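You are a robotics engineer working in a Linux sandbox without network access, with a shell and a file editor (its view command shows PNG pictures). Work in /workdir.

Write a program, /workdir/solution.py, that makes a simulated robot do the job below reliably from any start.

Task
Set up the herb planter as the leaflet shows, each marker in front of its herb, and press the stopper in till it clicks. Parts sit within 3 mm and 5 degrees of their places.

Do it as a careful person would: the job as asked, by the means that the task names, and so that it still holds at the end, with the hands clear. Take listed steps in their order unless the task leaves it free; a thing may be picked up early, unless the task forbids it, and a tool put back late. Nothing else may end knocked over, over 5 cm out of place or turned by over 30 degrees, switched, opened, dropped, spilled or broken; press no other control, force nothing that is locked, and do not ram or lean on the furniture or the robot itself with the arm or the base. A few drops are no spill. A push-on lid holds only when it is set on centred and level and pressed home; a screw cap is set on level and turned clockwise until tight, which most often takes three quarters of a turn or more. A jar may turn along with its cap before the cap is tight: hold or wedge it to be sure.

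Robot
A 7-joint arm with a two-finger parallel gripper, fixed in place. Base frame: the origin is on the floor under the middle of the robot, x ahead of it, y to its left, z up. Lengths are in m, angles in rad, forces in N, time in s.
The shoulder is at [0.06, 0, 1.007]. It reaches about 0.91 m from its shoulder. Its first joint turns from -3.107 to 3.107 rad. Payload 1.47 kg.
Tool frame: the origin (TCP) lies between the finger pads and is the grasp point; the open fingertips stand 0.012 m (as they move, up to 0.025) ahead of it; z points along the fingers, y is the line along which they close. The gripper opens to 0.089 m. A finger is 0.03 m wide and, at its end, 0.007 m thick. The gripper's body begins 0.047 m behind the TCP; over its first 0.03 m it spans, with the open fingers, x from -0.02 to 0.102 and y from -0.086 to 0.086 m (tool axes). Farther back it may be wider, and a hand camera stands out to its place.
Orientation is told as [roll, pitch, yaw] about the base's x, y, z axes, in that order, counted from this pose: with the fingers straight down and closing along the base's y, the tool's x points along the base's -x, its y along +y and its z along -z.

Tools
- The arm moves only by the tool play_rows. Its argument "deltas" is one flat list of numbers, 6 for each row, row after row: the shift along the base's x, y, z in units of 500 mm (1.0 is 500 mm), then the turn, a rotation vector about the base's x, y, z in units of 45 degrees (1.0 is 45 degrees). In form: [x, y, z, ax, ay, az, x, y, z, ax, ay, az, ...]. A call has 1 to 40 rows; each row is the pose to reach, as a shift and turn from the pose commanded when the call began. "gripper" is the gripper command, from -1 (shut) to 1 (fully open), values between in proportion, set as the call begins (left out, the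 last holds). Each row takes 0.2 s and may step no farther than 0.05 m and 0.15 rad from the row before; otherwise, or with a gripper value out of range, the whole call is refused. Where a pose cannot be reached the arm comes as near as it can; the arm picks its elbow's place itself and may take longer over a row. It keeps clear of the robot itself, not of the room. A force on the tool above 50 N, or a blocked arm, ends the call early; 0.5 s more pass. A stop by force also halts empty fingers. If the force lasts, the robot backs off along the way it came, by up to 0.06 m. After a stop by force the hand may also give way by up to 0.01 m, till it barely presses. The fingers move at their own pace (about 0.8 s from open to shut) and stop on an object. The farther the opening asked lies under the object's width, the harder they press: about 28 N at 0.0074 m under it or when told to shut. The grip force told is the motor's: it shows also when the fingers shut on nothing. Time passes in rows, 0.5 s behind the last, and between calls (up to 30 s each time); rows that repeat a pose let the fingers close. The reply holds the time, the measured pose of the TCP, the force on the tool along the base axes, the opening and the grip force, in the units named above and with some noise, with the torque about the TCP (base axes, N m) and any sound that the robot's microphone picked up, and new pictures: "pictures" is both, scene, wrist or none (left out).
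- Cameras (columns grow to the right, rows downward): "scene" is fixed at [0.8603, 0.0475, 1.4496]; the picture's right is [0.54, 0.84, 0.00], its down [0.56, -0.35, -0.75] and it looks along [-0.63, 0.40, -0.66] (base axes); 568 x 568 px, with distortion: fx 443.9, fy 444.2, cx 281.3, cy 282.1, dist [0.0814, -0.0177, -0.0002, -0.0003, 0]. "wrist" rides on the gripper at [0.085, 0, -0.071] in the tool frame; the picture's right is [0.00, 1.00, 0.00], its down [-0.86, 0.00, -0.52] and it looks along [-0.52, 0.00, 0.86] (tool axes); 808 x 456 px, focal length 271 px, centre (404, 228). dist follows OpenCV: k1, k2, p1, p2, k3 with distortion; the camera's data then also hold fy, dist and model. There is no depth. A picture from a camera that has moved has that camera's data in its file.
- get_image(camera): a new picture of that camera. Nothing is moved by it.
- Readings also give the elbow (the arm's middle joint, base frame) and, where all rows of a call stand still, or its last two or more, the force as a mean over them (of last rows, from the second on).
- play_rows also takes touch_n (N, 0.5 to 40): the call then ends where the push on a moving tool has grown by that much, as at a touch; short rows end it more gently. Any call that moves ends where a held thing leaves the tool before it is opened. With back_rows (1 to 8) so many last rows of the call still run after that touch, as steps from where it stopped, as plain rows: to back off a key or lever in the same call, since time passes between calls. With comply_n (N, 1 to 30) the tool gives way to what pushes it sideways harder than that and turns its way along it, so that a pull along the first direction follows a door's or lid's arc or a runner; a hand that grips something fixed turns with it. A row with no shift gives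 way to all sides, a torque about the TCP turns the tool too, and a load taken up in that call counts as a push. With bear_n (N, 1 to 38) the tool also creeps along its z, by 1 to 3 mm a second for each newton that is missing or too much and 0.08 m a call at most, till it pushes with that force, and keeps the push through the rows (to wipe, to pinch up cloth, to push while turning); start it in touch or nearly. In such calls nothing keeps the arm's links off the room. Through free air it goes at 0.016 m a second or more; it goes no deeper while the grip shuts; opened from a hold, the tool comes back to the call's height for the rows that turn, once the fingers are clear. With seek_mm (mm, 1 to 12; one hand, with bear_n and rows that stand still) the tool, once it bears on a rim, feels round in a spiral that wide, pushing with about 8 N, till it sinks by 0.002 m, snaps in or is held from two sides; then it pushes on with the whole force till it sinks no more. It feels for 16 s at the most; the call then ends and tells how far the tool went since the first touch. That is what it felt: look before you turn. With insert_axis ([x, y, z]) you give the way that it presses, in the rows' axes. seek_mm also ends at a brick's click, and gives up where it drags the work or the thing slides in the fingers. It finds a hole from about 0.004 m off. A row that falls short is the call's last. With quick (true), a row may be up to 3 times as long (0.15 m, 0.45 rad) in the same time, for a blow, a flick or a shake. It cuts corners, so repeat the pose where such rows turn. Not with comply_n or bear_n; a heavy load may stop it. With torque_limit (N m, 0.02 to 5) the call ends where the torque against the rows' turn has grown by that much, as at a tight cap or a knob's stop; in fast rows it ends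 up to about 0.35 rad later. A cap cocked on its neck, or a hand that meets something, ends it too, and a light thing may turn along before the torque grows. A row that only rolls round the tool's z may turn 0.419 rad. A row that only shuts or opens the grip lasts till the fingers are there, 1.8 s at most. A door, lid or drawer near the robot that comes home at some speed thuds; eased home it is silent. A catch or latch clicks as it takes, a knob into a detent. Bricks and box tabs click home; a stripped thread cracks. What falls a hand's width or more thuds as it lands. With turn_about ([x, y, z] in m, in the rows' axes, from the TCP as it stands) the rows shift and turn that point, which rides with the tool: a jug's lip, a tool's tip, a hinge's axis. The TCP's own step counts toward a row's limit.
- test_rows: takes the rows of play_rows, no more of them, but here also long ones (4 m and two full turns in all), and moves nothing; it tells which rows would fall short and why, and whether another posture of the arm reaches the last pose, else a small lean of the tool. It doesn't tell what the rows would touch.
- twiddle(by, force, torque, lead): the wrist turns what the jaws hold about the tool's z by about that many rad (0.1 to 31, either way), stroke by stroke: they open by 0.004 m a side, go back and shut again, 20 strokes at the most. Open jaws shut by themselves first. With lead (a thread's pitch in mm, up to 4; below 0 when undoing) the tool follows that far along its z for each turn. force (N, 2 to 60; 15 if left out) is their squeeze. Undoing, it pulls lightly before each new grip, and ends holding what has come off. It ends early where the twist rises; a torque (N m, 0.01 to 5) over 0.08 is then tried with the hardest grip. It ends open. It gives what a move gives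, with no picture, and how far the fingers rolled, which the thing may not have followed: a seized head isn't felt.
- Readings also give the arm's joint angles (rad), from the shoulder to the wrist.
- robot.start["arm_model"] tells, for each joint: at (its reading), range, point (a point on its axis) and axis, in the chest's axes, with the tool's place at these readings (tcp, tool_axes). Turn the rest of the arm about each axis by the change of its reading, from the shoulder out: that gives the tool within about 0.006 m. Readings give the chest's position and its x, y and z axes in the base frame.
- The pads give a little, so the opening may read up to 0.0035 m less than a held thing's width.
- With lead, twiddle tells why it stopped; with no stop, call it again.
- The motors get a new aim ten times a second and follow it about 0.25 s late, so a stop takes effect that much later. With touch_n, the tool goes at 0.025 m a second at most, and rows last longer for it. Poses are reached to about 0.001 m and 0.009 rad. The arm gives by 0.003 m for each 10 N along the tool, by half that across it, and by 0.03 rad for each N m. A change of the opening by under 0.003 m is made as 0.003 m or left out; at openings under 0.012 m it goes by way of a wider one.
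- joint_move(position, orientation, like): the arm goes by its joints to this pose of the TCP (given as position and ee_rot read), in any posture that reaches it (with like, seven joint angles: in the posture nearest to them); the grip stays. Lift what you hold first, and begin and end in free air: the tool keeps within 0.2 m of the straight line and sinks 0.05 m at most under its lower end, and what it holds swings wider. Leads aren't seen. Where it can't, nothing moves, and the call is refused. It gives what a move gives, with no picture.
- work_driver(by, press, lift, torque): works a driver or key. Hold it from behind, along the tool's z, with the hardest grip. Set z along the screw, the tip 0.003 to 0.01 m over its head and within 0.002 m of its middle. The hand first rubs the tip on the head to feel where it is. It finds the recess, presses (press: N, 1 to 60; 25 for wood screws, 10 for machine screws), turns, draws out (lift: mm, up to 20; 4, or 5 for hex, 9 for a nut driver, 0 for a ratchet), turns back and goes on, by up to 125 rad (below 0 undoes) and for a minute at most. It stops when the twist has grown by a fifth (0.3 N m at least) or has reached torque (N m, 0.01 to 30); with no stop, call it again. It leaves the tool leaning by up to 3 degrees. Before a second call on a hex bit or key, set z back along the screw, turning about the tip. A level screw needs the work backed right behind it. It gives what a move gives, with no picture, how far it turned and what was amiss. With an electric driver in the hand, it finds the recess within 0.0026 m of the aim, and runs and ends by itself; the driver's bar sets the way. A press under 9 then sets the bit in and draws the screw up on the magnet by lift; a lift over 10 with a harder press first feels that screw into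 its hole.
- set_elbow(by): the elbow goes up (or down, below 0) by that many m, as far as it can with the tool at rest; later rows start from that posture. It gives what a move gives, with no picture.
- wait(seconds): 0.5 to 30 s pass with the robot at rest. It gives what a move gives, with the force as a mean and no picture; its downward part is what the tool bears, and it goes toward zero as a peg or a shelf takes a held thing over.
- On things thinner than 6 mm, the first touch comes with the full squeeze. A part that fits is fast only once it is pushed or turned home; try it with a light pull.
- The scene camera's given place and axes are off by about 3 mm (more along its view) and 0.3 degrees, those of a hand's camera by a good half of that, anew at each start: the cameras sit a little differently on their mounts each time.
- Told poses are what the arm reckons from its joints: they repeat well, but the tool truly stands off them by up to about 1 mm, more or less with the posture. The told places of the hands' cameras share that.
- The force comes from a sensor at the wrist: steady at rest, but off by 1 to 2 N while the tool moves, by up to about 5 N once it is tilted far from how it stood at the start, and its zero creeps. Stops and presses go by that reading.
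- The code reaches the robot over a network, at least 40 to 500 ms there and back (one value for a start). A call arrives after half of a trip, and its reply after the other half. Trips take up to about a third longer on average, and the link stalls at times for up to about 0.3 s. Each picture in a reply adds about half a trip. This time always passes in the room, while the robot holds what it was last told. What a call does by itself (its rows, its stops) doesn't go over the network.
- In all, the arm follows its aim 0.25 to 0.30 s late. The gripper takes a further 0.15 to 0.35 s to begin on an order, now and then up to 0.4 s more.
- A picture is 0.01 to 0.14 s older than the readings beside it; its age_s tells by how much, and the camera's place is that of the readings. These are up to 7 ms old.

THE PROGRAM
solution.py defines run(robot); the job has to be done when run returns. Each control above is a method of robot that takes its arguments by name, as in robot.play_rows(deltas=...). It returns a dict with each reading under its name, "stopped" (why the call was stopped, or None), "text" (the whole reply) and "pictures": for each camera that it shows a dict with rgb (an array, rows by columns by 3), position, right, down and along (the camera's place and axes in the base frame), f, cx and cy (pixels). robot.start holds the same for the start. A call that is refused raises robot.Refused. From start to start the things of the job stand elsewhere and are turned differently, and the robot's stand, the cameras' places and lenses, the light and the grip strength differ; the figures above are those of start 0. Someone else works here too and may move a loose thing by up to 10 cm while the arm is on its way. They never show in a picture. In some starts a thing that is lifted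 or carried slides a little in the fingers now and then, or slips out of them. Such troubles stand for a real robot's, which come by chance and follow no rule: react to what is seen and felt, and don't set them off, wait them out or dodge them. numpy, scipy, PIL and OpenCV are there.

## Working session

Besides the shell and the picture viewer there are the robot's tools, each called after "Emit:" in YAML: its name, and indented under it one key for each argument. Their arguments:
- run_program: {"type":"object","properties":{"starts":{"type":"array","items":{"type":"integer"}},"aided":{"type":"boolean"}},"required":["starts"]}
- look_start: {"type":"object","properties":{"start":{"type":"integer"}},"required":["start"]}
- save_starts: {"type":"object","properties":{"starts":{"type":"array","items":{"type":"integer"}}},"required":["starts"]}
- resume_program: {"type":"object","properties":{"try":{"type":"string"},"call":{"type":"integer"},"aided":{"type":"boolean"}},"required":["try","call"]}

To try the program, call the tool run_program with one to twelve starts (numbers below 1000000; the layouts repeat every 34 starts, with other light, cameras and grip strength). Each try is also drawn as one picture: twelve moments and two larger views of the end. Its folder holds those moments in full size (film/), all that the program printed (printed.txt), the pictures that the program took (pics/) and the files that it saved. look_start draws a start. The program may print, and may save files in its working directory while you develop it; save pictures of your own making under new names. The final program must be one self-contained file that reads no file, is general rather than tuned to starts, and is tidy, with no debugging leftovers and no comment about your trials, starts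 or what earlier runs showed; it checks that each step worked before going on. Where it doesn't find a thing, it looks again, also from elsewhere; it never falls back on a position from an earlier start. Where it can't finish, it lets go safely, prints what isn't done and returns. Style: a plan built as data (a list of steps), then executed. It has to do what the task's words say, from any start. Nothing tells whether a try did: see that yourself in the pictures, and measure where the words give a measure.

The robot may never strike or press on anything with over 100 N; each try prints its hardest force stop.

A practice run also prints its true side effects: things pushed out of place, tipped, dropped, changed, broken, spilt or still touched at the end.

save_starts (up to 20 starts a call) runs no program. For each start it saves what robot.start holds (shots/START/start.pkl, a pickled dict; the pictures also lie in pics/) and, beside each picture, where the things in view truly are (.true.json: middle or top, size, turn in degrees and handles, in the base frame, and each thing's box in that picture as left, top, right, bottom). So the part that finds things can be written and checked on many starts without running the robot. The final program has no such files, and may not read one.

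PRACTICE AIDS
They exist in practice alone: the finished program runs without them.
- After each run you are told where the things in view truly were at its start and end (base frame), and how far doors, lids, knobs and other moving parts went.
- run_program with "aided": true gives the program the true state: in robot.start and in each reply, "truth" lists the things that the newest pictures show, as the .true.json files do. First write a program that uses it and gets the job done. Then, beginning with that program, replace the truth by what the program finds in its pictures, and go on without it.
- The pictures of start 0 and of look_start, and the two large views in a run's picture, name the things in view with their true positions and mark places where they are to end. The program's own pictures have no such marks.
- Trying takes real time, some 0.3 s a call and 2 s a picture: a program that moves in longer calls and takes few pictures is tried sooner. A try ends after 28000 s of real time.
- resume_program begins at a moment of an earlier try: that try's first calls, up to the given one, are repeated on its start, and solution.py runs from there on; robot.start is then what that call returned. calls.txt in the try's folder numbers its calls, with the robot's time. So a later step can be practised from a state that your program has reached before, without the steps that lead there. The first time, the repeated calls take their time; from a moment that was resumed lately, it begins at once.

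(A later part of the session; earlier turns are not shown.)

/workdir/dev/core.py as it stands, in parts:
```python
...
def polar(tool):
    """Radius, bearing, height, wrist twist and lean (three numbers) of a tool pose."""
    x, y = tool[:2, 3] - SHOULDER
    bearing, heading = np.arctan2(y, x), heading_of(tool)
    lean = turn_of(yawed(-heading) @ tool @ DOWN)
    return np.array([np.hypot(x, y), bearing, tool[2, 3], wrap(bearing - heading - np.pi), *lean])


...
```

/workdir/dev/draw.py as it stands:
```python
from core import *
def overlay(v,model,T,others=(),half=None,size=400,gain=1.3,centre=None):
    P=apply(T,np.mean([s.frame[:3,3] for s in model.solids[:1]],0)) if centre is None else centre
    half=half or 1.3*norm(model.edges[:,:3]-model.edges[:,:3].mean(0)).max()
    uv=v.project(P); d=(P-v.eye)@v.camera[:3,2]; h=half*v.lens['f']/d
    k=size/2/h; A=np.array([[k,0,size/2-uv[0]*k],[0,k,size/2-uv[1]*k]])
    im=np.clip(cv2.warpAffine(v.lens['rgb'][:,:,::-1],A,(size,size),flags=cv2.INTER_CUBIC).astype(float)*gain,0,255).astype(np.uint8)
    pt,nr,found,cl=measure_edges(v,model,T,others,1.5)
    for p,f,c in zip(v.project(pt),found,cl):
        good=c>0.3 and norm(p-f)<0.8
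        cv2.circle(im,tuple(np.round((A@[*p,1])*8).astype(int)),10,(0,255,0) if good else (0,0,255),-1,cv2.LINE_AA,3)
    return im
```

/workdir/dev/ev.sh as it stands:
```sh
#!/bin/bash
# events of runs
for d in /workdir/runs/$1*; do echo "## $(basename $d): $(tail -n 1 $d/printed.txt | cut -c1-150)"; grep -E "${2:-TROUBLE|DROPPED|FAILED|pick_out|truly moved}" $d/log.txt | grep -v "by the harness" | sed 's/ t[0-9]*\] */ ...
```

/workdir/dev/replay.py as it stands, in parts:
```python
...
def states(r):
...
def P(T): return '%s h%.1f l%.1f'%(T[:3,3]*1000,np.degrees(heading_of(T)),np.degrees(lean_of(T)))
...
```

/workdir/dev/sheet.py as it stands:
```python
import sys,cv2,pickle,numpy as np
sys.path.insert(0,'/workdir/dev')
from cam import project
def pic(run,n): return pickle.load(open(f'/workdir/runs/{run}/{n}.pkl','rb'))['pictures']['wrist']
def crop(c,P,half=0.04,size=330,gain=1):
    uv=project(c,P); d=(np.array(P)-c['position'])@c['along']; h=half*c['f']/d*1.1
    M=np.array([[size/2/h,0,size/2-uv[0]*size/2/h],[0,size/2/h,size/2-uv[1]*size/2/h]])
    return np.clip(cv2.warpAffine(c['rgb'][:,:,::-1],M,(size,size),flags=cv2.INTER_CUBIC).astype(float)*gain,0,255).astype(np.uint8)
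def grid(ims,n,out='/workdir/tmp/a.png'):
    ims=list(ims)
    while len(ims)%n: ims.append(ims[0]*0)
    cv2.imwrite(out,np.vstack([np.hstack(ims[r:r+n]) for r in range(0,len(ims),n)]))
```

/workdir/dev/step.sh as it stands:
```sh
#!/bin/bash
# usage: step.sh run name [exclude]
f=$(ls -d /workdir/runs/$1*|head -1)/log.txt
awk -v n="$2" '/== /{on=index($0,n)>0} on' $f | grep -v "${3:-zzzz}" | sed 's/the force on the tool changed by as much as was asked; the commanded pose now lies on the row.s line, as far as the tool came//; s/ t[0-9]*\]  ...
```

Emit:
run_program:
  starts: [186,200,170,173,182,171]
  aided: true

```text
start 186: the program ran to its end; ended at 705 s after 297 calls; force stops 0; side effects: none; picture: runs/022_start186/film.png
truly, at the start (base frame, m): green herb planter middle [0.51, -0.356, 0.772], turned 41.0 degrees; water level float middle [0.237, -0.373, 0.784], turned -129.0 degrees; planter deck middle [0.362, -0.241, 0.757], turned -124.0 degrees; planting cup middle [0.62, 0.038, 0.766], turned -22.0 degrees; rosemary seedling middle [0.754, -0.021, 0.791], turned 91.0 degrees; rosemary marker middle [0.224, -0.499, 0.762], turned -56.0 degrees; planting cup middle [0.693, -0.122, 0.766], turned 125.0 degrees; purple basil seedling middle [0.816, -0.315, 0.791], turned -135.0 degrees; basil marker middle [0.15, -0.39, 0.762], turned -56.0 degrees; planting cup middle [0.862, -0.205, 0.766], turned -42.0 degrees; golden thyme seedling middle [0.467, -0.078, 0.791], turned 168.0 degrees; thyme marker middle [0.187, -0.445, 0.762], turned -56.0 degrees; filler neck middle [0.182, -0.602, 0.752], turned -73.0 degrees; filler stopper middle [0.37, -0.507, 0.749], turned -149.0 degrees; marker holder middle [0.187,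 -0.445, 0.749], turned -146.0 degrees; leaflet middle [0.671, -0.54, 0.873], turned -129.0 degrees
truly, at the end (base frame, m): green herb planter middle [0.51, -0.356, 0.772], turned 41.0 degrees; water level float middle [0.57, -0.263, 0.789], turned 91.0 degrees; planter deck middle [0.511, -0.356, 0.815], turned 41.0 degrees; planting cup middle [0.485, -0.363, 0.797], turned -27.0 degrees; rosemary seedling middle [0.432, -0.41, 0.826], turned -17.0 degrees; rosemary marker middle [0.467, -0.448, 0.815], turned 42.0 degrees; planting cup middle [0.432, -0.41, 0.797], turned 90.0 degrees; purple basil seedling middle [0.486, -0.362, 0.826], turned -170.0 degrees; basil marker middle [0.52, -0.402, 0.815], turned -139.0 degrees; planting cup middle [0.538, -0.316, 0.797], turned 164.0 degrees; golden thyme seedling middle [0.538, -0.317, 0.826], turned -62.0 degrees; thyme marker middle [0.572, -0.356, 0.815], turned -138.0 degrees; filler neck middle [0.607, -0.303, 0.813], turned 149.0 degrees; filler stopper middle [0.607, -0.303, 0.83], turned 72.0 degrees; marker holder middle [0.187, -0.445, 0.749], turned -146.0 degrees; leaflet middle [0.671, -0.54, 0.873], turned -129.0 degrees
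The herb planter is set up.

start 200: the program ran to its end; ended at 840 s after 323 calls; force stops 0; side effects: none; picture: runs/022_start200/film.png
truly, at the start (base frame, m): green herb planter middle [0.673, 0.272, 0.772], turned 135.0 degrees; water level float middle [0.607, -0.036, 0.784], turned -67.0 degrees; planter deck middle [0.507, 0.121, 0.757], turned -40.0 degrees; planting cup middle [0.311, 0.247, 0.766], turned 78.0 degrees; rosemary seedling middle [0.449, 0.466, 0.791], turned 85.0 degrees; rosemary marker middle [0.805, -0.083, 0.762], turned 12.0 degrees; planting cup middle [0.362, 0.582, 0.766], turned 149.0 degrees; purple basil seedling middle [0.372, 0.325, 0.791], turned -84.0 degrees; basil marker middle [0.676, -0.111, 0.762], turned 12.0 degrees; planting cup middle [0.34, 0.428, 0.766], turned 117.0 degrees; golden thyme seedling middle [0.26, 0.305, 0.791], turned -52.0 degrees; thyme marker middle [0.741, -0.097, 0.762], turned 12.0 degrees; filler neck middle [0.675, 0.003, 0.752], turned 1.0 degrees; filler stopper middle [0.814, 0.061, 0.749], turned -31.0 degrees; stock carton middle [0.127, 0.495, 0.751], turned 50.0 degrees; butter portion middle [0.223, 0.583, 0.751], turned 35.0 degrees
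truly, at the end (base frame, m): green herb planter middle [0.673, 0.272, 0.772], turned 135.0 degrees; water level float middle [0.577, 0.326, 0.789], turned 175.0 degrees; planter deck middle [0.672, 0.272, 0.815], turned 135.0 degrees; planting cup middle [0.682, 0.246, 0.797], turned 138.0 degrees; rosemary seedling middle [0.729, 0.195, 0.826], turned 134.0 degrees; rosemary marker middle [0.805, -0.083, 0.762], turned 12.0 degrees; planting cup middle [0.73, 0.195, 0.797], turned -19.0 degrees; purple basil seedling middle [0.682, 0.246, 0.826], turned -40.0 degrees; basil marker middle [0.676, -0.111, 0.762], turned 12.0 degrees; planting cup middle [0.632, 0.296, 0.797], turned -109.0 degrees; golden thyme seedling middle [0.632, 0.295, 0.826], turned -65.0 degrees; thyme marker middle [0.741, -0.097, 0.762], turned 12.0 degrees; filler neck middle [0.675, 0.003, 0.752], turned 1.0 degrees; filler stopper middle [0.814, 0.061, 0.749], turned -31.0 degrees; marker holder middle [0.741, -0.097, 0.749], turned -78.0 degrees
Gave up: the rosemary marker cannot be reached
Not done: rosemary marker, basil marker, thyme marker, filler neck, stopper

start 170: the program ran to its end; ended at 783 s after 311 calls; force stops 0; side effects: none; picture: runs/022_start170/film.png
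truly, at the start (base frame, m): green herb planter middle [0.295, 0.528, 0.772], turned 5.0 degrees; water level float middle [0.57, 0.481, 0.784], turned -30.0 degrees; planter deck middle [0.288, 0.366, 0.757], turned 6.0 degrees; planting cup middle [-0.001, 0.341, 0.766], turned -147.0 degrees; rosemary seedling middle [-0.108, 0.591, 0.791], turned -26.0 degrees; rosemary marker middle [0.637, 0.545, 0.762], turned 93.0 degrees; planting cup middle [0.065, 0.741, 0.766], turned 93.0 degrees; purple basil seedling middle [0.04, 0.479, 0.791], turned -168.0 degrees; basil marker middle [0.644, 0.413, 0.762], turned 93.0 degrees; planting cup middle [0.083, 0.61, 0.766], turned -148.0 degrees; golden thyme seedling middle [0.076, 0.326, 0.791], turned -90.0 degrees; thyme marker middle [0.64, 0.479, 0.762], turned 93.0 degrees; filler neck middle [0.487, 0.539, 0.752], turned -158.0 degrees; filler stopper middle [0.479, 0.452, 0.749], turned -28.0 degrees
truly, at the end (base frame, m): green herb planter middle [0.295, 0.528, 0.772], turned 5.0 degrees; water level float middle [0.398, 0.567, 0.789], turned 76.0 degrees; planter deck middle [0.295, 0.529, 0.815], turned 5.0 degrees; planting cup middle [0.339, 0.545, 0.797], turned 8.0 degrees; rosemary seedling middle [0.199, 0.533, 0.826], turned -36.0 degrees; rosemary marker middle [0.204, 0.481, 0.815], turned -175.0 degrees; planting cup middle [0.27, 0.539, 0.797], turned 37.0 degrees; purple basil seedling middle [0.27, 0.539, 0.826], turned 46.0 degrees; basil marker middle [0.274, 0.487, 0.815], turned -174.0 degrees; planting cup middle [0.199, 0.533, 0.797], turned 144.0 degrees; golden thyme seedling middle [0.339, 0.545, 0.826], turned -115.0 degrees; thyme marker middle [0.344, 0.493, 0.815], turned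 -175.0 degrees; filler neck middle [0.403, 0.514, 0.813], turned -139.0 degrees; filler stopper middle [0.403, 0.514, 0.83], turned 53.0 degrees; leaflet middle [0.411, 0.759, 0.873], turned 5.0 degrees
truly, parts that move: brown mailer right inner wall turns from 90 (shut) to 0 (open) degrees: 0 at the start, 0 to 0 on the way, 0 at the end
The herb planter is set up.

start 173: the program ran to its end; ended at 512 s after 234 calls; force stops 0; side effects: none; picture: runs/022_start173/film.png
truly, at the start (base frame, m): green herb planter middle [0.473, -0.379, 0.772], turned -83.0 degrees; water level float middle [0.428, -0.553, 0.784], turned -122.0 degrees; planter deck middle [0.298, -0.343, 0.757], turned -92.0 degrees; planting cup middle [0.576, -0.191, 0.766], turned 93.0 degrees; rosemary seedling middle [0.511, -0.06, 0.791], turned 68.0 degrees; rosemary marker middle [0.462, -0.655, 0.762], turned -1.0 degrees; planting cup middle [0.691, -0.181, 0.766], turned 128.0 degrees; purple basil seedling middle [0.414, -0.144, 0.791], turned -134.0 degrees; basil marker middle [0.33, -0.652, 0.762], turned -1.0 degrees; planting cup middle [0.639, 0.021, 0.766], turned -20.0 degrees; golden thyme seedling middle [0.403, -0.056, 0.791], turned -147.0 degrees; thyme marker middle [0.396, -0.653, 0.762], turned -1.0 degrees; filler neck middle [0.359, -0.582, 0.752], turned -140.0 degrees; filler stopper middle [0.586, -0.604, 0.749], turned -75.0 degrees
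truly, at the end (base frame, m): green herb planter middle [0.474, -0.379, 0.772], turned -83.0 degrees; water level float middle [0.517, -0.481, 0.789], turned -85.0 degrees; planter deck middle [0.473, -0.38, 0.815], turned -83.0 degrees; planting cup middle [0.49, -0.424, 0.797], turned 114.0 degrees; rosemary seedling middle [0.474, -0.284, 0.826], turned -88.0 degrees; rosemary marker middle [0.462, -0.655, 0.762], turned -1.0 degrees; planting cup middle [0.483, -0.354, 0.797], turned -151.0 degrees; purple basil seedling middle [0.482, -0.355, 0.826], turned -52.0 degrees; basil marker middle [0.33, -0.652, 0.762], turned -1.0 degrees; planting cup middle [0.474, -0.284, 0.797], turned 168.0 degrees; golden thyme seedling middle [0.491, -0.423, 0.826], turned 39.0 degrees; thyme marker middle [0.396, -0.653, 0.762], turned -1.0 degrees; filler neck middle [0.359, -0.582, 0.752], turned -140.0 degrees; filler stopper middle [0.586, -0.604, 0.749], turned -75.0 degrees; marker holder middle [0.396, -0.653, 0.749], turned -91.0 degrees; leaflet middle [0.747, -0.505, 0.873], turned -82.0 degrees
Gave up: the arm fell short of its aim
Not done: thyme seedling, rosemary marker, basil marker, thyme marker, filler neck, stopper

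start 182: the program ran to its end; ended at 738 s after 323 calls; force stops 0; side effects: none; picture: runs/022_start182/film.png
truly, at the start (base frame, m): green herb planter middle [0.452, 0.482, 0.772], turned -43.0 degrees; water level float middle [0.489, 0.23, 0.784], turned -75.0 degrees; planter deck middle [0.345, 0.38, 0.757], turned 135.0 degrees; planting cup middle [0.164, 0.58, 0.766], turned 143.0 degrees; rosemary seedling middle [0.058, 0.566, 0.791], turned -109.0 degrees; rosemary marker middle [0.765, 0.34, 0.762], turned 62.0 degrees; planting cup middle [0.197, 0.696, 0.766], turned -93.0 degrees; purple basil seedling middle [0.259, 0.549, 0.791], turned -19.0 degrees; basil marker middle [0.703, 0.223, 0.762], turned 62.0 degrees; planting cup middle [0.452, 0.683, 0.766], turned 128.0 degrees; golden thyme seedling middle [0.287, 0.658, 0.791], turned 95.0 degrees; thyme marker middle [0.734, 0.281, 0.762], turned 62.0 degrees; filler neck middle [0.522, 0.159, 0.752], turned -14.0 degrees; filler stopper middle [0.62, 0.384, 0.749], turned -171.0 degrees
truly, at the end (base frame, m): green herb planter middle [0.452, 0.482, 0.772], turned -43.0 degrees; water level float middle [0.549, 0.432, 0.789], turned -30.0 degrees; planter deck middle [0.452, 0.482, 0.815], turned -43.0 degrees; planting cup middle [0.442, 0.509, 0.797], turned -78.0 degrees; rosemary seedling middle [0.39, 0.555, 0.826], turned -168.0 degrees; rosemary marker middle [0.356, 0.517, 0.815], turned 137.0 degrees; planting cup middle [0.39, 0.555, 0.797], turned -77.0 degrees; purple basil seedling middle [0.442, 0.508, 0.826], turned -31.0 degrees; basil marker middle [0.407, 0.47, 0.815], turned 137.0 degrees; planting cup middle [0.494, 0.461, 0.797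], turned 175.0 degrees; golden thyme seedling middle [0.494, 0.46, 0.826], turned -9.0 degrees; thyme marker middle [0.458, 0.422, 0.815], turned 137.0 degrees; filler neck middle [0.514, 0.393, 0.813], turned 34.0 degrees; filler stopper middle [0.514, 0.393, 0.83], turned -139.0 degrees; marker holder middle [0.734, 0.281, 0.749], turned -28.0 degrees
The herb planter is set up.

start 171: the program ran to its end; ended at 877 s after 369 calls; force stops 0; side effects: none; picture: runs/022_start171/film.png
truly, at the start (base frame, m): green herb planter middle [0.485, -0.08, 0.772], turned -90.0 degrees; water level float middle [0.395, -0.295, 0.784], turned -71.0 degrees; planter deck middle [0.319, -0.115, 0.757], turned 104.0 degrees; planting cup middle [0.688, 0.208, 0.766], turned -62.0 degrees; rosemary seedling middle [0.29, 0.128, 0.791], turned -107.0 degrees; rosemary marker middle [0.421, -0.363, 0.762], turned 8.0 degrees; planting cup middle [0.383, 0.161, 0.766], turned -22.0 degrees; purple basil seedling middle [0.62, 0.065, 0.791], turned -7.0 degrees; basil marker middle [0.291, -0.382, 0.762], turned 8.0 degrees; planting cup middle [0.518, 0.138, 0.766], turned -54.0 degrees; golden thyme seedling middle [0.339, 0.246, 0.791], turned 11.0 degrees; thyme marker middle [0.356, -0.373, 0.762], turned 8.0 degrees; filler neck middle [0.523, -0.489, 0.752], turned 104.0 degrees; filler stopper middle [0.449, -0.299, 0.749], turned 43.0 degrees
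truly, at the end (base frame, m): green herb planter middle [0.485, -0.08, 0.772], turned -90.0 degrees; water level float middle [0.516, -0.186, 0.789], turned -12.0 degrees; planter deck middle [0.486, -0.079, 0.815], turned -90.0 degrees; planting cup middle [0.498, -0.054, 0.797], turned 148.0 degrees; rosemary seedling middle [0.498, 0.018, 0.826], turned -19.0 degrees; rosemary marker middle [0.446, 0.017, 0.815], turned -90.0 degrees; planting cup middle [0.498, 0.017, 0.797], turned 35.0 degrees; purple basil seedling middle [0.498, -0.054, 0.826], turned -140.0 degrees; basil marker middle [0.446, -0.055, 0.815], turned 91.0 degrees; planting cup middle [0.498, -0.125, 0.797], turned -84.0 degrees; golden thyme seedling middle [0.499, -0.124, 0.826], turned 145.0 degrees; thyme marker middle [0.446, -0.124, 0.815], turned 91.0 degrees; filler neck middle [0.462, -0.186, 0.813], turned 179.0 degrees; filler stopper middle [0.462, -0.186, 0.83], turned 97.0 degrees; leaflet middle [0.797, -0.094, 0.873], turned -84.0 degrees; marker holder middle [0.356, -0.373, 0.749], turned -82.0 degrees
The herb planter is set up.
```

```bash
cd /workdir; dev/ev.sh 022 | head -80
```

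```text
## 022_start170: The herb planter is set up.
[c50 p20] truly moved planter deck [ 64. -15. 0.] tilt 0 yaw 5.0
[c68 p28] pick_out ('deck', True, '[352.6 351. 740.3] h5.0 l0.0') 24.2s
[c227 p78] TROUBLE the arm fell short of its aim ['complete', 'straighten', 'follow']
## 022_start171: The herb planter is set up.
[c195 p61] TROUBLE the rosemary seedling does not go in ['complete', 'place', 'insert']
## 022_start173: Not done: thyme seedling, rosemary marker, basil marker, thyme marker, filler neck, stopper
[c59 p23] truly moved planter deck [-16. -62. 0.] tilt 0 yaw -92.0
[c198 p66] TROUBLE the arm fell short of its aim ['look_at', 'travel', 'follow']
[c203 p67] TROUBLE the arm fell short of its aim ['look_at', 'travel', 'follow']
[c208 p68] TROUBLE the arm fell short of its aim ['look_at', 'travel', 'follow']
[c213 p69] TROUBLE the arm fell short of its aim ['look_at', 'travel', 'follow']
[c218 p70] TROUBLE the arm fell short of its aim ['look_at', 'travel', 'follow']
[c223 p71] TROUBLE the arm fell short of its aim ['look_at', 'travel', 'follow']
[c228 p72] TROUBLE the arm fell short of its aim ['look_at', 'travel', 'follow']
[c233 p73] TROUBLE the arm fell short of its aim ['look_at', 'travel', 'follow']
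## 022_start182: The herb planter is set up.
[c86 p32] TROUBLE the fingers missed the rosemary cup ['complete', 'pick', 'grip']
## 022_start186: The herb planter is set up.
## 022_start200: Not done: rosemary marker, basil marker, thyme marker, filler neck, stopper
[c216 p73] TROUBLE the rosemary marker cannot be reached ['persist', 'complete', 'pick']
[c232 p79] pick_out ('rosemary marker', True, '[805.2 -82.8 744. ] h11.5 l0.0') 21.5s
[c232 p79] TROUBLE the rosemary marker cannot be reached ['persist', 'complete', 'pick']
[c247 p85] pick_out ('rosemary marker', True, '[805.2 -83.6 743.9] h10.9 l0.0') 18.7s
[c247 p85] TROUBLE the rosemary marker cannot be reached ['persist', 'complete', 'pick']
[c262 p91] pick_out ('rosemary marker', True, '[805.1 -82.8 744.1] h11.1 l0.0') 19.5s
[c262 p91] TROUBLE the rosemary marker cannot be reached ['persist', 'complete', 'pick']
[c277 p97] pick_out ('rosemary marker', True, '[805.4 -83.2 744.1] h11.8 l0.0') 23.3s
[c277 p97] TROUBLE the rosemary marker cannot be reached ['persist', 'complete', 'pick']
[c292 p103] pick_out ('rosemary marker', True, '[805.5 -83.6 743.8] h11.7 l0.0') 20.3s
[c292 p103] TROUBLE the rosemary marker cannot be reached ['persist', 'complete', 'pick']
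[c307 p109] pick_out ('rosemary marker', True, '[805.2 -83.1 744. ] h11.4 l0.0') 21.8s
[c307 p109] TROUBLE the rosemary marker cannot be reached ['persist', 'complete', 'pick']
[c322 p115] pick_out ('rosemary marker', True, '[805.3 -83.1 744.3] h-168.6 l0.0') 18.5s
[c322 p115] TROUBLE the rosemary marker cannot be reached ['persist', 'complete', 'pick']
```

```bash
cd /workdir; W=230 dev/step.sh 022_start173 "thyme seedling" | head -50 | tail -32; echo; grep -n -B6 -A6 "fell short" runs/022_start170/log.txt | cut -c1-230; sed -n 193,204p runs/022_start173/calls.txt | cut -c1-300
```

```text
[c195 p65] set_opening (0.0446, 0.0444) 5.8s
[c197 p66] fit deck 1 q0.96 n79 [ 472.7 -379.5 797. ] h-83.0 d [-0.5 0.1 -1. ] r[0. 0. 0.] TRUE d[ 0.3 -0.5 1. ] yaw -83.0 tilt 0
[c197 p66] fit deck 1 q0.95 n79 [ 472.7 -379.5 797. ] h-83.0 d [-0.5 0.1 -1. ] r[0. 0. 0.] TRUE d[ 0.3 -0.5 1. ] yaw -83.0 tilt 0
[c197 p66] fit thyme seedling 1 q1.00 n3 [ 490.3 -422.9 774. ] h-113.0 l0.1 d [0.1 0.3 0. ] r[-0.1 0. 0. ] TRUE d[ 0.6 -0. 1. ] yaw 39.0 tilt 0
[c197 p66] inspect ('thyme seedling', False, 1, '[0. 0. 0.] r[0. 0. 0.]') 0.0s
[c198 p66] TROUBLE the arm fell short of its aim ['look_at', 'travel', 'follow']
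[c200 p66] == thyme seedling
[c202 p67] fit deck 1 q0.96 n93 [ 472.7 -379.5 797. ] h-83.1 l0.1 d [ 0. 0. -1.] r[ 0. 0. -0.] TRUE d[ 0.3 -0.5 1. ] yaw -83.0 tilt 0
[c202 p67] fit deck 1 q0.96 n93 [ 472.7 -379.5 797. ] h-83.1 l0.1 d [ 0. 0. -1.] r[ 0. 0. -0.] TRUE d[ 0.3 -0.5 1. ] yaw -83.0 tilt 0
[c202 p67] fit thyme seedling 1 q0.00 n0 [ 490.1 -422.7 774. ] h-113.1 l0.1 d [0. 0. 0.] r[0. 0. 0.] TRUE d[ 0.9 -0.2 1. ] yaw 39.0 tilt 0
[c202 p67] inspect ('thyme seedling', False, 1, '[0. 0. 0.] r[0. 0. 0.]') 0.0s
[c203 p67] TROUBLE the arm fell short of its aim ['look_at', 'travel', 'follow']
[c205 p67] == thyme seedling
[c207 p68] fit deck 1 q0.96 n96 [ 472.8 -379.3 797.1] h-83.1 l0.1 d [-0.2 0.1 -0.9] r[0. 0.1 0. ] TRUE d[ 0.2 -0.7 0.9] yaw -83.0 tilt 0
[c207 p68] fit deck 1 q0.96 n95 [ 472.8 -379.3 797.1] h-83.1 l0.1 d [-0.2 0.1 -0.9] r[0. 0.1 0. ] TRUE d[ 0.2 -0.7 0.9] yaw -83.0 tilt 0
[c207 p68] fit thyme seedling 1 q0.00 n0 [ 490.1 -422.5 774. ] h-113.1 l0.1 d [-0. 0. 0.] r[ 0. -0. -0.] TRUE d[ 0.9 -0.5 1. ] yaw 39.0 tilt 0
[c207 p68] inspect ('thyme seedling', False, 1, '[0. 0. 0.] r[0. 0. 0.]') 0.0s
[c208 p68] TROUBLE the arm fell short of its aim ['look_at', 'travel', 'follow']
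[c210 p68] == thyme seedling
[c212 p69] fit deck 1 q0.96 n93 [ 472.7 -379.4 797.1] h-83.1 d [ 0.1 -0.1 -0.9] r[0. 0. 0.] TRUE d[ 0.3 -0.6 0.9] yaw -83.0 tilt 0
[c212 p69] fit deck 1 q0.96 n93 [ 472.7 -379.4 797.2] h-83.1 l0.1 d [ 0.1 -0.1 -0.8] r[0. 0. 0.] TRUE d[ 0.3 -0.6 0.8] yaw -83.0 tilt 0
[c212 p69] fit thyme seedling 1 q0.00 n0 [ 490.1 -422.6 774.1] h-113.1 d [-0. 0. 0.] r[ 0. -0. -0.] TRUE d[ 0.9 -0.4 0.9] yaw 39.0 tilt 0
[c212 p69] inspect ('thyme seedling', False, 1, '[0. 0. 0.] r[0. 0. 0.]') 0.0s
[c213 p69] TROUBLE the arm fell short of its aim ['look_at', 'travel', 'follow']
[c215 p69] == thyme seedling
[c217 p70] fit deck 1 q0.96 n93 [ 472.7 -379.2 797. ] h-83.1 l0.1 d [-0.2 -0. -1. ] r[ 0. 0. -0.] TRUE d[ 0.3 -0.8 1. ] yaw -83.0 tilt 0
[c217 p70] fit deck 1 q0.96 n93 [ 472.7 -379.2 797. ] h-83.1 l0.1 d [-0.2 -0. -1. ] r[ 0. 0. -0.] TRUE d[ 0.3 -0.8 1. ] yaw -83.0 tilt 0
[c217 p70] fit thyme seedling 1 q0.00 n0 [ 490. -422.4 774. ] h-113.1 l0.1 d [-0. 0. 0.] r[-0. -0. -0.] TRUE d[ 1. -0.6 1. ] yaw 39.0 tilt 0
[c217 p70] inspect ('thyme seedling', False, 1, '[0. 0. 0.] r[0. 0. 0.]') 0.0s
[c218 p70] TROUBLE the arm fell short of its aim ['look_at', 'travel', 'follow']
[c220 p70] == thyme seedling
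[c222 p71] fit deck 1 q0.96 n94 [ 472.6 -379. 797.4] h-83.1 d [-0.1 -0.1 -0.6] r[ 0. 0. -0.] TRUE d[ 0.4 -1. 0.6] yaw -83.0 tilt 0

368-[c225 p77 t576]    travel ('[334.8 415.3 910. ] h-123.5 l0.0', ([1.43, 0.82, -0.86, 1.27, -2.54, -1.31, 2.74], 1.1831)) 2.1s
369-[c226 p78 t576]       fit deck 1 q1.00 n69 [296.1 528.2 798.3] h4.6 l0.0 d [0.1 0.6 0.3] r[-0.   0.  -0.1] TRUE d[-1.1 -0.2 -0.3] yaw 5.0 tilt 0
370-[c226 p78 t576]       fit deck 1 q1.00 n69 [296.1 528.1 798.3] h4.6 l0.0 d [0.1 0.6 0.3] r[-0.   0.  -0.1] TRUE d[-1.1 -0.2 -0.3] yaw 5.0 tilt 0
371-[c226 p78 t576]       fit rosemary marker 2 q0.59 n80 [204.8 480.7 797.4] h-175.5 l0.4 d [-0.2  0.1  0.1] r[-0.4 -0.1 -0.1] TRUE d[-0.8  0.4 -0.4] yaw -175.0 tilt 0
372-[c226 p78 t576]    inspect ('rosemary marker', True, 2, '[-0.2  0.1  0.1] r[-0.4 -0.1  0. ]') 0.0s
373-[c226 p78 t576] ==  basil marker
374:[c227 p78 t579] TROUBLE the arm fell short of its aim ['complete', 'straighten', 'follow']
375-[c228 p78 t586]    unwind (([1.13, -0.09, -0.13, 1.73, -0.02, 1.5, 0.02], 1.303), '[ 308.1  376.  1110.1] h-123.6 l0.3') 4.7s
376-[c228 p78 t586]    choose_grasp ('basil marker', 0.04, 0.06, '[646.  413.5 788.8] h-176.2 l12.0', [0.72, 0.61, 0.79, 0.55, 0.0, 0.21, -0.0], '[ 0.   2.5 44.8] r[ 121.  -121.    12.7]') 2.2s
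377-[c229 p78 t590]    set_opening (0.06, 0.0601) 2.2s
378-[c230 p78 t593]    travel ('[646.  413.5 880.9] h-176.2 l12.0', ([0.82, 0.85, -0.3, 1.12, 0.13, 1.02, 0.51], 1.162)) 3.0s
379-[c231 p79 t594]       fit basil marker 1 q0.48 n40 [647.3 412.7 744. ] h93.7 l0.0 d [-0.9  1.3  0. ] r[ 0.  0. -0.] TRUE d[-3.3  0.3  0. ] yaw 93.0 tilt 0
380-[c231 p79 t594]       fit basil marker 1 q1.00 n40 [644.9 412.6 744. ] h93.3 l0.0 d [-0.8  3.8  0. ] r[ 0.   0.  -0.4] TRUE d[-0.9  0.4  0. ] yaw 93.0 tilt 0
193 459.0 s play_rows
194 462.8 s play_rows
195 464.3 s play_rows
196 467.7 s play_rows
197 468.6 s play_rows
198 470.6 s play_rows
199 471.9 s play_rows
200 472.9 s set_elbow
201 474.0 s set_elbow
202 474.9 s play_rows
203 476.3 s play_rows
204 477.6 s play_rows
```

```bash
cd /workdir; grep "travel" runs/022_start173/log.txt | tail -22 | sed 's/ \+/ /g' | cut -c1-150; cat > dev/t1.py <<'E'
from replay import *
S=states('022_start173')
for k in (65,66,67,68):
    s=S[k]; print(k,P(s['tool']),polar(s['tool']))
E
dev/py dev/t1.py; grep -h travel runs/022_start170/log.txt | sed -n '36,48p' | sed 's/ \+/ /g' | cut -c1-150; ls runs/022_start173 runs/022_start173/pics | head -12; cat runs/022_start173/pics/*66*wrist.json | head -30
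```

```text
[c95 p34 t220] travel ('[ 473.7 -283.3 919.3] h-97.7 l0.1', ([-1.4, 0.22, 0.85, 2.0, -0.19, 1.0, -1.9], 1.2849)) 19.0s
[c105 p37 t244] travel ('[ 687.7 -184.3 875.7] h45.0 l6.0', ([-0.3, 0.78, 0.08, 1.17, -0.15, 1.25, 2.16], 1.1789)) 7.4s
[c115 p40 t268] travel ('[ 482.4 -352. 919.7] h127.5 l6.2', ([-0.94, 0.24, 0.27, 1.92, -0.11, 0.89, 0.31], 1.28)) 9.5s
[c124 p43 t287] travel ('[ 576.8 -187.2 875.7] h45.0 l6.0', ([-0.59, 0.34, 0.23, 1.9, 0.03, 0.87, 1.96], 1.2658)) 3.9s
[c134 p46 t308] travel ('[ 491.3 -423. 920.3] h67.4 l6.0', ([-0.92, 0.53, 0.15, 1.45, 0.02, 1.2, 1.16], 1.234)) 5.8s
[c143 p49 t327] travel ('[509.6 -60.1 878.9] h60.0 l0.0', ([-0.46, 0.07, 0.33, 2.23, -0.03, 0.85, 1.97], 1.2958)) 3.2s
[c151 p51 t354] travel ('[ 473.9 -282.7 923.6] h-98.1 l0.5', ([-1.49, 0.24, 0.95, 1.99, -0.23, 1.02, -1.86], 1.2851)) 18.0s
[c159 p54 t371] travel ('[ 409.4 -413.9 910. ] h-169.8 l0.0', ([-1.43, 0.35, 0.63, 1.84, -0.24, 1.03, -0.89], 1.268)) 3.1s
[c163 p55 t383] travel ('[ 410.2 -138.9 878.9] h45.0 l0.0', ([-1.3, -0.3, 0.92, 2.5, 0.31, 0.85, 1.73], 1.2959)) 6.2s
[c170 p57 t402] travel ('[ 483.6 -353.8 922.7] h127.0 l0.3', ([-1.58, 0.55, 1.08, 1.75, -0.52, 1.16, 0.58], 1.2442)) 8.3s
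[c178 p60 t419] travel ('[ 418. -223.1 910. ] h178.1 l0.0', ([-2.27, 0.45, 1.8, 2.29, -0.52, 1.03, -0.13], 1.2761)) 2.6s
[c182 p61 t430] travel ('[402.7 -58.2 878.9] h60.0 l0.0', ([-2.57, 0.39, 2.4, 2.6, -0.35, 0.86, 2.2], 1.293)) 5.2s
[c190 p63 t456] travel ('[ 491.6 -421.7 924.3] h-112.4 l0.2', ([-3.06, -1.04, 1.71, 1.45, 1.03, 1.51, -2.49], 1.1491)) 16.6s
[c198 p66 t471] TROUBLE the arm fell short of its aim ['look_at', 'travel', 'follow']
[c203 p67 t476] TROUBLE the arm fell short of its aim ['look_at', 'travel', 'follow']
[c208 p68 t482] TROUBLE the arm fell short of its aim ['look_at', 'travel', 'follow']
[c213 p69 t488] TROUBLE the arm fell short of its aim ['look_at', 'travel', 'follow']
[c218 p70 t493] TROUBLE the arm fell short of its aim ['look_at', 'travel', 'follow']
[c223 p71 t499] TROUBLE the arm fell short of its aim ['look_at', 'travel', 'follow']
[c228 p72 t505] TROUBLE the arm fell short of its aim ['look_at', 'travel', 'follow']
[c233 p73 t510] TROUBLE the arm fell short of its aim ['look_at', 'travel', 'follow']
[c234 p73 t512] travel ('[ 415.2 -351.9 990. ] h-116.0 l0.0', ([-2.71, -1.01, 1.35, 1.8, 0.97, 1.62, -2.56], 1.173)) 1.3s
65 [ 489.88 -422.32  893.3 ] h-112.7 l179.8 [ 0.6  -0.78  0.89 -1.95  0.   -0.   -0.  ]
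66 [ 489.7  -422.59  915.3 ] h-112.7 l179.8 [ 0.6  -0.78  0.92 -1.95  0.   -0.   -0.  ]
67 [ 490.53 -423.43  928.38] h-113.2 l179.8 [ 0.6  -0.78  0.93 -1.94  0.   -0.   -0.  ]
68 [ 489.63 -423.7   928.34] h-113.8 l179.8 [ 0.6  -0.78  0.93 -1.93  0.   -0.   -0.  ]
[c178 p61 t457] travel ('[270.8 538.4 924. ] h-145.1 l0.2', ([0.99, 0.4, 0.25, 1.66, -0.11, 1.09, 0.66], 1.2571)) 12.9s
[c186 p64 t476] travel ('[204.9 408.2 910. ] h-49.5 l0.0', ([0.86, -0.05, 0.36, 2.27, 0.03, 0.92, -1.07], 1.302)) 3.1s
[c189 p65 t484] travel ('[ 75.7 322.8 878.9] h-0.0 l0.0', ([1.13, -0.4, 0.39, 2.68, 0.21, 0.85, -1.78], 1.2951)) 2.4s
[c196 p67 t503] travel ('[340.3 543.5 923.8] h-25.6 l0.4', ([0.93, 0.52, 0.21, 1.46, -0.12, 1.17, -1.53], 1.2351)) 6.9s
[c204 p70 t521] travel ('[470.4 479. 910. ] h-100.6 l0.0', ([0.9, 0.61, -0.05, 1.36, 0.03, 1.18, -0.54], 1.2179)) 2.7s
[c207 p71 t532] travel ('[634.9 549.6 883.2] h180.0 l36.0', ([1.12, 1.1, -0.55, 0.89, -0.02, 0.83, 0.96], 1.0991)) 3.2s
[c217 p74 t559] travel ('[205.6 472.9 902.7] h-85.4 l36.1', ([1.21, 0.2, -0.26, 2.13, -2.14, -0.52, 1.64], 1.2839)) 8.1s
[c225 p77 t576] travel ('[334.8 415.3 910. ] h-123.5 l0.0', ([1.43, 0.82, -0.86, 1.27, -2.54, -1.31, 2.74], 1.1831)) 2.1s
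[c230 p78 t593] travel ('[646. 413.5 880.9] h-176.2 l12.0', ([0.82, 0.85, -0.3, 1.12, 0.13, 1.02, 0.51], 1.162)) 3.0s
[c240 p81 t618] travel ('[274.3 484.3 902.2] h-84.4 l12.3', ([0.91, 0.16, 0.22, 2.1, 0.11, 0.7, -0.62], 1.2879)) 6.8s
[c249 p84 t640] travel ('[641.1 477.9 881.9] h-172.5 l18.0', ([0.83, 0.93, -0.18, 0.98, -0.04, 0.97, 0.63], 1.14)) 2.1s
[c259 p87 t665] travel ('[344.6 488.8 902.3] h-85.3 l17.9', ([0.58, 0.25, 0.43, 2.04, 0.16, 0.63, -0.78], 1.2789)) 6.5s
[c269 p90 t689] travel ('[487.5 540.2 879.2] h165.0 l0.0', ([0.9, 0.9, 0.02, 0.95, -0.02, 1.29, 1.17], 1.148)) 3.5s
runs/022_start173:
calls.txt
film
film.png
log.txt
pics
printed.txt
solution.py
states.pkl

runs/022_start173/pics:
000_scene.json
{"position": [0.456, -0.5084, 0.9816], "right": [-0.9246, 0.381, -0.0031], "down": [0.3024, 0.7387, 0.6023], "along": [0.2318, 0.5559, -0.7983], "f": 270.9, "cx": 404.0, "cy": 228.0, "age_s": 0.068}
```

```bash
cd /workdir; W=200 dev/step.sh 022_start171 "rosemary seedling" "fit deck" | head -70; echo; W=200 dev/step.sh 022_start182 "rosemary cup" "fit deck" | head -16
```

```text
[c129 p45] == rosemary seedling
[c129 p45] choose_grasp ('rosemary seedling', 0.036, 0.056, '[278.6 129.2 806.5] h165.0 l0.0', [0.25, 0.53, 0.81, 0.8, -0.0, -0.0, 0.0], '[-0. 0. 66.5] r[ 0. 180. 0.]') 1.5s
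[c130 p45] set_opening (0.055999999999999994, 0.0556) 2.3s
[c132 p45] travel ('[278.6 129.2 878.9] h165.0 l0.0', ([0.55, -0.68, -0.02, 2.89, -0.01, 0.93, 0.8], 1.268)) 5.6s
[c133 p46] fit rosemary seedling 1 q0.54 n34 [279.1 130.5 740. ] h165.2 d [-0.1 -1.3 0. ] r[0. 0. 0.2] TRUE d[10.9 -2.5 0. ] yaw -107.0 tilt 0
[c133 p46] fit rosemary seedling 1 q0.60 n33 [279.7 130.4 740. ] h165.2 d [-0.8 -1.4 0. ] r[0. 0. 0.2] TRUE d[10.3 -2.4 0. ] yaw -107.0 tilt 0
[c133 p46] search rosemary seedling 1 ['0.85 [282.4 131.1 740. ] h165.0 l0.0', '0.00 [220.5 -2. 740. ] h165.0 l0.0'] 0.0s
[c133 p46] fit rosemary seedling 1 q0.59 n32 [281. 130.4 740. ] h164.8 d [1.1 1. 0. ] r[ 0. 0. -0.2] TRUE d[ 9. -2.4 0. ] yaw -107.0 tilt 0
[c135 p46] lower ('71.8', 4, '[279.4 130.5 806.3] h165.1 l0.1', [0.1, 0.0, 0.0]) 3.1s
[c136 p46] set_opening (0, 0.036) 1.6s
[c137 p47] fit rosemary seedling 1 q0.38 n38 [279.9 132.1 740. ] h165.2 d [ 0.3 -1.7 0. ] r[-0. -0. 0.] TRUE d[10.1 -5.1 -0. ] yaw -107.0 tilt 0
[c139 p47] truly slid rosemary seedling [-11.1 -8.3 0.3] tilt 0 w 0.036
[c139 p47] travel ('[498.5 17.7 924.1] h-105.0 l0.1', ([0.48, -0.06, -0.44, 2.23, -0.02, 0.96, -1.25], 1.3018)) 8.9s
[c140 p48] fit rosemary seedling 1 q0.38 n38 [497. 17.6 855.9] h-104.8 l0.2 d [ 0. -0. 0.] r[-0. -0. 0.] TRUE d[4.9 7.5 0.1] yaw -17.0 tilt 0
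[c140 p48] fit rosemary seedling 1 q0.40 n38 [497. 17.6 856.5] h-104.8 l0.2 d [ 0. -0. 0.6] r[-0. -0. 0.] TRUE d[ 4.9 7.5 -0.5] yaw -17.0 tilt 0
[c140 p48] fit rosemary seedling 1 q0.42 n39 [497. 17.6 852. ] h-104.8 l0.2 d [-0. -0. -0.9] r[-0. 0. -0.] TRUE d[4.9 7.5 4. ] yaw -17.0 tilt 0
[c140 p48] fit rosemary seedling 1 q0.45 n39 [497. 17.6 851.9] h-104.8 l0.2 d [-0. -0. 2.] r[-0. 0. -0.] TRUE d[4.9 7.5 4.1] yaw -17.0 tilt 0
[c140 p48] fit rosemary seedling 1 q0.39 n40 [497. 17.6 841.8] h-104.8 l0.2 d [ 0. -0. -4.1] r[-0. -0. -0.] TRUE d[ 4.9 7.5 14.2] yaw -17.0 tilt 0
[c140 p48] fit rosemary seedling 1 q0.36 n40 [497. 17.6 841.8] h-104.8 l0.2 d [-0. -0. -0.1] r[-0. -0. 0.] TRUE d[ 4.9 7.5 14.2] yaw -17.0 tilt 0
[c140 p48] fit rosemary seedling 1 q0.32 n41 [497. 17.6 835.8] h-104.8 l0.2 d [-0. -0. -1.1] r[-0. 0. -0.] TRUE d[ 4.9 7.5 20.2] yaw -17.0 tilt 0
[c140 p48] fit rosemary seedling 1 q0.42 n41 [497. 17.6 830.9] h-104.8 l0.2 d [ 0. -0. -0.] r[-0. -0. 0.] TRUE d[ 4.9 7.5 25.1] yaw -17.0 tilt 0
[c140 p48] fit rosemary seedling 1 q0.45 n37 [496.8 17.2 856.6] h-104.8 l0.5 d [ 0.5 -0.1 0.7] r[-0. -0.5 -0. ] TRUE d[ 4.9 7.5 -0.6] yaw -17.0 tilt 0
[c140 p48] fit rosemary seedling 1 q0.55 n38 [497.2 18.7 853.1] h-104.8 l1.0 d [-1.1 -0.1 0.2] r[-0. 0.9 0. ] TRUE d[4.9 7.2 2.9] yaw -17.0 tilt 0
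[c140 p48] fit rosemary seedling 1 q0.57 n39 [498.1 21.6 851.2] h-104.7 l4.1 d [-4.2 -0. 1.3] r[0. 4. 0.] TRUE d[4.7 6.9 5. ] yaw -17.0 tilt 0
[c140 p48] fit rosemary seedling 1 q0.51 n40 [498.3 22.3 844.2] h-104.7 l4.8 d [-4.8 -0. -1.7] r[0. 4.6 0. ] TRUE d[ 4.7 6.8 12. ] yaw -17.0 tilt 0
[c140 p48] fit rosemary seedling 1 q0.59 n40 [498. 21.3 841.7] h-104.7 l3.3 d [-3.8 -0.1 -0.2] r[-0. 3.2 0. ] TRUE d[ 4.6 6.6 14.4] yaw -17.0 tilt 0
[c140 p48] fit rosemary seedling 1 q0.63 n40 [497.9 21.1 841.4] h-104.7 l3.3 d [-3.6 -0.1 4.5] r[-0. 3.1 0. ] TRUE d[ 4.7 6.7 14.6] yaw -17.0 tilt 0
[c140 p48] fit rosemary seedling 1 q0.52 n40 [496.7 16.8 830.9] h-104.8 l0.9 d [ 0.9 -0.1 -0. ] r[-0. -1. -0.] TRUE d[ 5. 7.5 25.1] yaw -17.0 tilt 0
[c140 p48] SLID rosemary seedling [ -3.6 -0.1 -14.5] r[-0. 3.1 0. ]
[c141 p48] truly slid rosemary seedling [ 0.2 -0.8 -0.6] tilt 3 w 0.036
[c142 p49] fit rosemary seedling 1 q0.63 n40 [497. 18.4 827.6] h-104.8 l0.4 d [-0. 0. -0.] r[0. 0. 0.] TRUE d[ 4.2 7.8 14.4] yaw -17.0 tilt 3
[c142 p49] fit rosemary seedling 1 q0.65 n40 [497. 18.4 827.4] h-104.8 l0.4 d [-0. 0. -0.2] r[0. 0. 0.] TRUE d[ 4.2 7.9 14.6] yaw -17.0 tilt 3
[c142 p49] fit rosemary seedling 1 q0.68 n40 [497. 18.4 827.3] h-104.8 l0.4 d [-0. 0. 2.7] r[0. 0. 0.] TRUE d[ 4.2 7.9 14.7] yaw -17.0 tilt 3
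[c142 p49] fit rosemary seedling 1 q0.73 n40 [497. 18.4 827.3] h-104.8 l0.4 d [-0. 0. 5.7] r[0. 0. 0.] TRUE d[ 4.2 7.9 14.7] yaw -17.0 tilt 3
[c142 p49] fit rosemary seedling 1 q0.56 n25 [497. 18.4 817.8] h-104.8 l0.4 d [-0. 0. 0.2] r[0. 0. 0.] TRUE d[ 4.2 7.9 24.2] yaw -17.0 tilt 3
[c142 p49] fit rosemary seedling 1 q0.46 n24 [497. 18.4 814.7] h-104.8 l0.4 d [-0. -0. 1.1] r[-0. 0. 0.] TRUE d[ 4.2 7.9 27.3] yaw -17.0 tilt 3
[c142 p49] fit rosemary seedling 1 q0.43 n22 [497. 18.4 809.2] h-104.8 l0.4 d [-0. -0. 0.6] r[-0. 0. 0.] TRUE d[ 4.2 7.9 32.8] yaw -17.0 tilt 3
[c142 p49] fit rosemary seedling 1 q0.55 n19 [497. 18.4 803. ] h-104.8 l0.4 d [-0. 0. 0.4] r[0. 0. 0.] TRUE d[ 4.2 7.9 39. ] yaw -17.0 tilt 3
[c142 p49] line_up [-0.8 0. 52.7] r[0.2 0.3 0.1] 4.4s
[c143 p49] stop: stopped in row 5: the force on the tool changed by as much as was asked [] F [-0.4, 0.1, 0.4] w 0.036 [498.2 18.3 891.5] h-105.0 l2.8
[c143 p49] lower ('54.7', 5, '[498.2 18.3 891.5] h-105.0 l2.8', [-0.4, 0.1, 0.4]) 3.8s
[c146 p50] fit rosemary seedling 1 q0.58 n40 [496.4 18.6 826.5] h-104.8 d [-0. 0. 0.] r[0. 0. 0.] TRUE d[ 4.6 7.4 14.5] yaw -17.0 tilt 3
[c146 p50] fit rosemary seedling 1 q0.58 n40 [496.4 18.6 826.5] h-104.8 d [-0. 0. 0.] r[0. 0. 0.] TRUE d[ 4.6 7.4 14.5] yaw -17.0 tilt 3
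[c146 p50] fit rosemary seedling 1 q0.58 n40 [496.4 18.6 826.5] h-104.8 d [-0. 0. 3.] r[0. 0. 0.] TRUE d[ 4.6 7.4 14.5] yaw -17.0 tilt 3
[c146 p50] fit rosemary seedling 1 q0.46 n28 [496.4 18.6 821.7] h-104.8 d [-0. -0. 1.3] r[0. 0. 0.] TRUE d[ 4.6 7.4 19.3] yaw -17.0 tilt 3
[c146 p50] fit rosemary seedling 1 q0.47 n25 [496.4 18.6 816.5] h-104.8 d [-0. 0. 0.] r[0. 0. 0.] TRUE d[ 4.6 7.4 24.5] yaw -17.0 tilt 3
[c146 p50] fit rosemary seedling 1 q0.51 n23 [496.4 18.6 812.2] h-104.8 d [-0. 0. -0.3] r[0. 0. 0.] TRUE d[ 4.6 7.4 28.8] yaw -17.0 tilt 3
[c146 p50] fit rosemary seedling 1 q0.50 n21 [496.4 18.6 808.5] h-104.8 d [-0. -0. 1.1] r[-0. 0. 0.] TRUE d[ 4.6 7.4 32.5] yaw -17.0 tilt 3
[c146 p50] fit rosemary seedling 1 q0.52 n17 [496.4 18.6 797.7] h-104.8 d [-0. -0. -3.8] r[-0. 0. -0.] TRUE d[ 4.6 7.4 43.3] yaw -17.0 tilt 3
[c146 p50] fit rosemary seedling 1 q0.58 n40 [496.5 19. 826.8] h-104.8 l0.3 d [-0.5 0. 0.4] r[0. 0.3 0. ] TRUE d[ 4.5 7.2 14.2] yaw -17.0 tilt 3
[c146 p50] fit rosemary seedling 1 q0.59 n40 [496.5 18.9 826.6] h-104.8 l0.3 d [-0.4 0.1 3.1] r[0. 0.3 0. ] TRUE d[ 4.5 7.3 14.4] yaw -17.0 tilt 3
[c146 p50] fit rosemary seedling 1 q0.63 n42 [497.6 23.3 822.5] h-104.8 l4.0 d [-4.9 -0.1 2.1] r[-0. 4. 0.] TRUE d[ 4.3 6.1 18.6] yaw -17.0 tilt 3
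[c146 p50] fit rosemary seedling 1 q0.62 n27 [497.6 23.5 817.1] h-104.8 l3.9 d [-5. -0.1 0.6] r[-0. 3.8 0. ] TRUE d[ 4.2 5.8 24. ] yaw -17.0 tilt 3
[c146 p50] fit rosemary seedling 1 q0.57 n26 [497.7 23.1 813.4] h-104.8 l3.4 d [-4.7 0.1 1. ] r[0. 3.3 0. ] TRUE d[ 4.1 5.8 27.7] yaw -17.0 tilt 3
[c146 p50] fit rosemary seedling 1 q0.53 n26 [497.8 24. 810.2] h-104.8 l4.0 d [-5.6 -0.1 2.8] r[-0. 3.9 0. ] TRUE d[ 4.1 5.4 30.9] yaw -17.0 tilt 3
[c146 p50] fit rosemary seedling 1 q0.72 n22 [498.7 27.7 801.8] h-104.8 l6.0 d [-9.4 -0.1 0.3] r[-0. 5.9 0. ] TRUE d[ 3.6 3.4 39.5] yaw -17.0 tilt 3
[c146 p50] line_up [-0.5 -0.5 51.5] r[-0. 0. 0.1] 4.1s
[c147 p50] stop: stopped in row 5: the force on the tool changed by as much as was asked [] F [0.1, -0.3, 0.4] w 0.036 [499. 18.1 891.3] h-105.0 l3.1
[c147 p50] lower ('53.5', 5, '[499. 18.1 891.3] h-105.0 l3.1', [0.1, -0.3, 0.4]) 3.2s
[c150 p51] fit rosemary seedling 1 q0.62 n40 [496.6 16.1 827.8] h-104.8 l0.1 d [-0. 0. -0.] r[-0. 0. 0.] TRUE d[ 4.4 7.9 14.2] yaw -17.0 tilt 3
[c150 p51] fit rosemary seedling 1 q0.59 n40 [496.6 16.1 827.7] h-104.8 l0.1 d [-0. 0. -0.] r[0. 0. 0.] TRUE d[ 4.4 7.9 14.3] yaw -17.0 tilt 3
[c150 p51] fit rosemary seedling 1 q0.69 n40 [496.6 16.1 827.5] h-104.8 l0.1 d [-0. 0. 2.7] r[0. 0. 0.] TRUE d[ 4.4 7.9 14.5] yaw -17.0 tilt 3
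[c150 p51] fit rosemary seedling 1 q0.48 n41 [496.6 16.1 825.1] h-104.8 l0.1 d [ 0. -0. 3.3] r[-0. -0. 0.] TRUE d[ 4.4 7.9 16.9] yaw -17.0 tilt 3
[c150 p51] fit rosemary seedling 1 q0.62 n25 [496.5 16.1 817.4] h-104.8 l0.1 d [-0. -0. -0.3] r[-0. 0. 0.] TRUE d[ 4.4 7.9 24.6] yaw -17.0 tilt 3
[c150 p51] fit rosemary seedling 1 q0.58 n23 [496.6 16.1 813.3] h-104.8 l0.1 d [-0. -0. -0.4] r[-0. 0. -0.] TRUE d[ 4.4 7.9 28.7] yaw -17.0 tilt 3
[c150 p51] fit rosemary seedling 1 q0.54 n23 [496.6 16.1 809.9] h-104.8 l0.1 d [-0. -0. 1.1] r[-0. 0. -0.] TRUE d[ 4.4 7.9 32.1] yaw -17.0 tilt 3
[c150 p51] fit rosemary seedling 1 q0.62 n19 [496.6 16.1 801.9] h-104.8 l0.1 d [-0. -0. -0.9] r[-0. 0. -0.] TRUE d[ 4.4 7.9 40.1] yaw -17.0 tilt 3
[c150 p51] line_up [ 1.6 0. 52.8] r[-0. 0. 0.1] 4.0s
[c151 p51] stop: stopped in row 5: the force on the tool changed by as much as was asked [] F [0.2, -0.4, 0.2] w 0.036 [499. 16.5 891.8] h-105.0 l3.1
[c151 p51] lower ('54.8', 5, '[499. 16.5 891.8] h-105.0 l3.1', [0.2, -0.4, 0.2]) 3.3s

[c74 p29] == rosemary cup
[c74 p29] choose_grasp ('rosemary cup', 0.055, 0.075, '[199.8 696. 803.5] h-75.0 l6.0', [0.71, 1.37, 0.8, -0.46, -0.0, 0.1, 0.0], '[ 1.1 0. 63.5] r[ -0. -174. -0.]') 4.2s
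[c75 p29] set_opening (0.075, 0.0752) 4.1s
[c77 p29] travel ('[199.8 696. 875.7] h-75.0 l6.0', ([1.11, 0.95, 0.48, 0.98, -0.36, 1.2, -0.32], 1.1399)) 5.1s
[c78 p30] fit rosemary cup 1 q0.89 n105 [197.8 695.8 740. ] h-75.5 d [ 0.7 -2. 0. ] r[ 0. 0. -0.5] TRUE d[-0.8 0.2 0. ] yaw -93.0 tilt 0
[c78 p30] fit rosemary cup 1 q0.89 n105 [197.8 695.8 740. ] h-75.5 d [ 0.7 -2. 0. ] r[ 0. 0. -0.5] TRUE d[-0.8 0.2 0. ] yaw -93.0 tilt 0
[c80 p30] lower ('52.7', 4, '[198.6 694.9 823.1] h-75.6 l5.9', [-0.2, 0.1, -0.3]) 2.4s
[c81 p31] fit rosemary cup 1 q0.87 n110 [197.5 695.9 740. ] h-75.5 d [-0.1 -0.2 0. ] r[ 0. 0. -0.] TRUE d[-0.5 0.1 0. ] yaw -93.0 tilt 0
[c81 p31] fit rosemary cup 1 q0.88 n110 [197.5 695.9 740. ] h-75.6 d [-0.1 -0.2 0. ] r[ 0. 0. -0.] TRUE d[-0.5 0.1 0. ] yaw -93.0 tilt 0
[c83 p31] lower ('19.8', 4, '[197.8 694.7 803.9] h-75.7 l5.8', [-0.2, 0.1, 0.2]) 1.7s
[c84 p31] set_opening (0, 0.0) 2.4s
[c85 p32] fit rosemary cup 1 q0.06 n81 [197. 695.3 740. ] h-75.6 d [ 0.5 -0.6 -0. ] r[-0. -0. 0.] TRUE d[-18. 62.7 0. ] yaw -93.0 tilt 0
[c86 p32] set_opening (0.0752, 0.0749) 1.5s
[c86 p32] TROUBLE the fingers missed the rosemary cup ['complete', 'pick', 'grip']
[c89 p32] == rosemary cup
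[c90 p32] choose_grasp ('rosemary cup', 0.055, 0.075, '[196.6 695.4 803.5] h-150.6 l6.0', [0.71, 1.38, 0.8, 0.86, -0.0, 0.1, 0.0], '[ 1.1 0. 63.5] r[ -0. -174. -0.]') 2.8s
```

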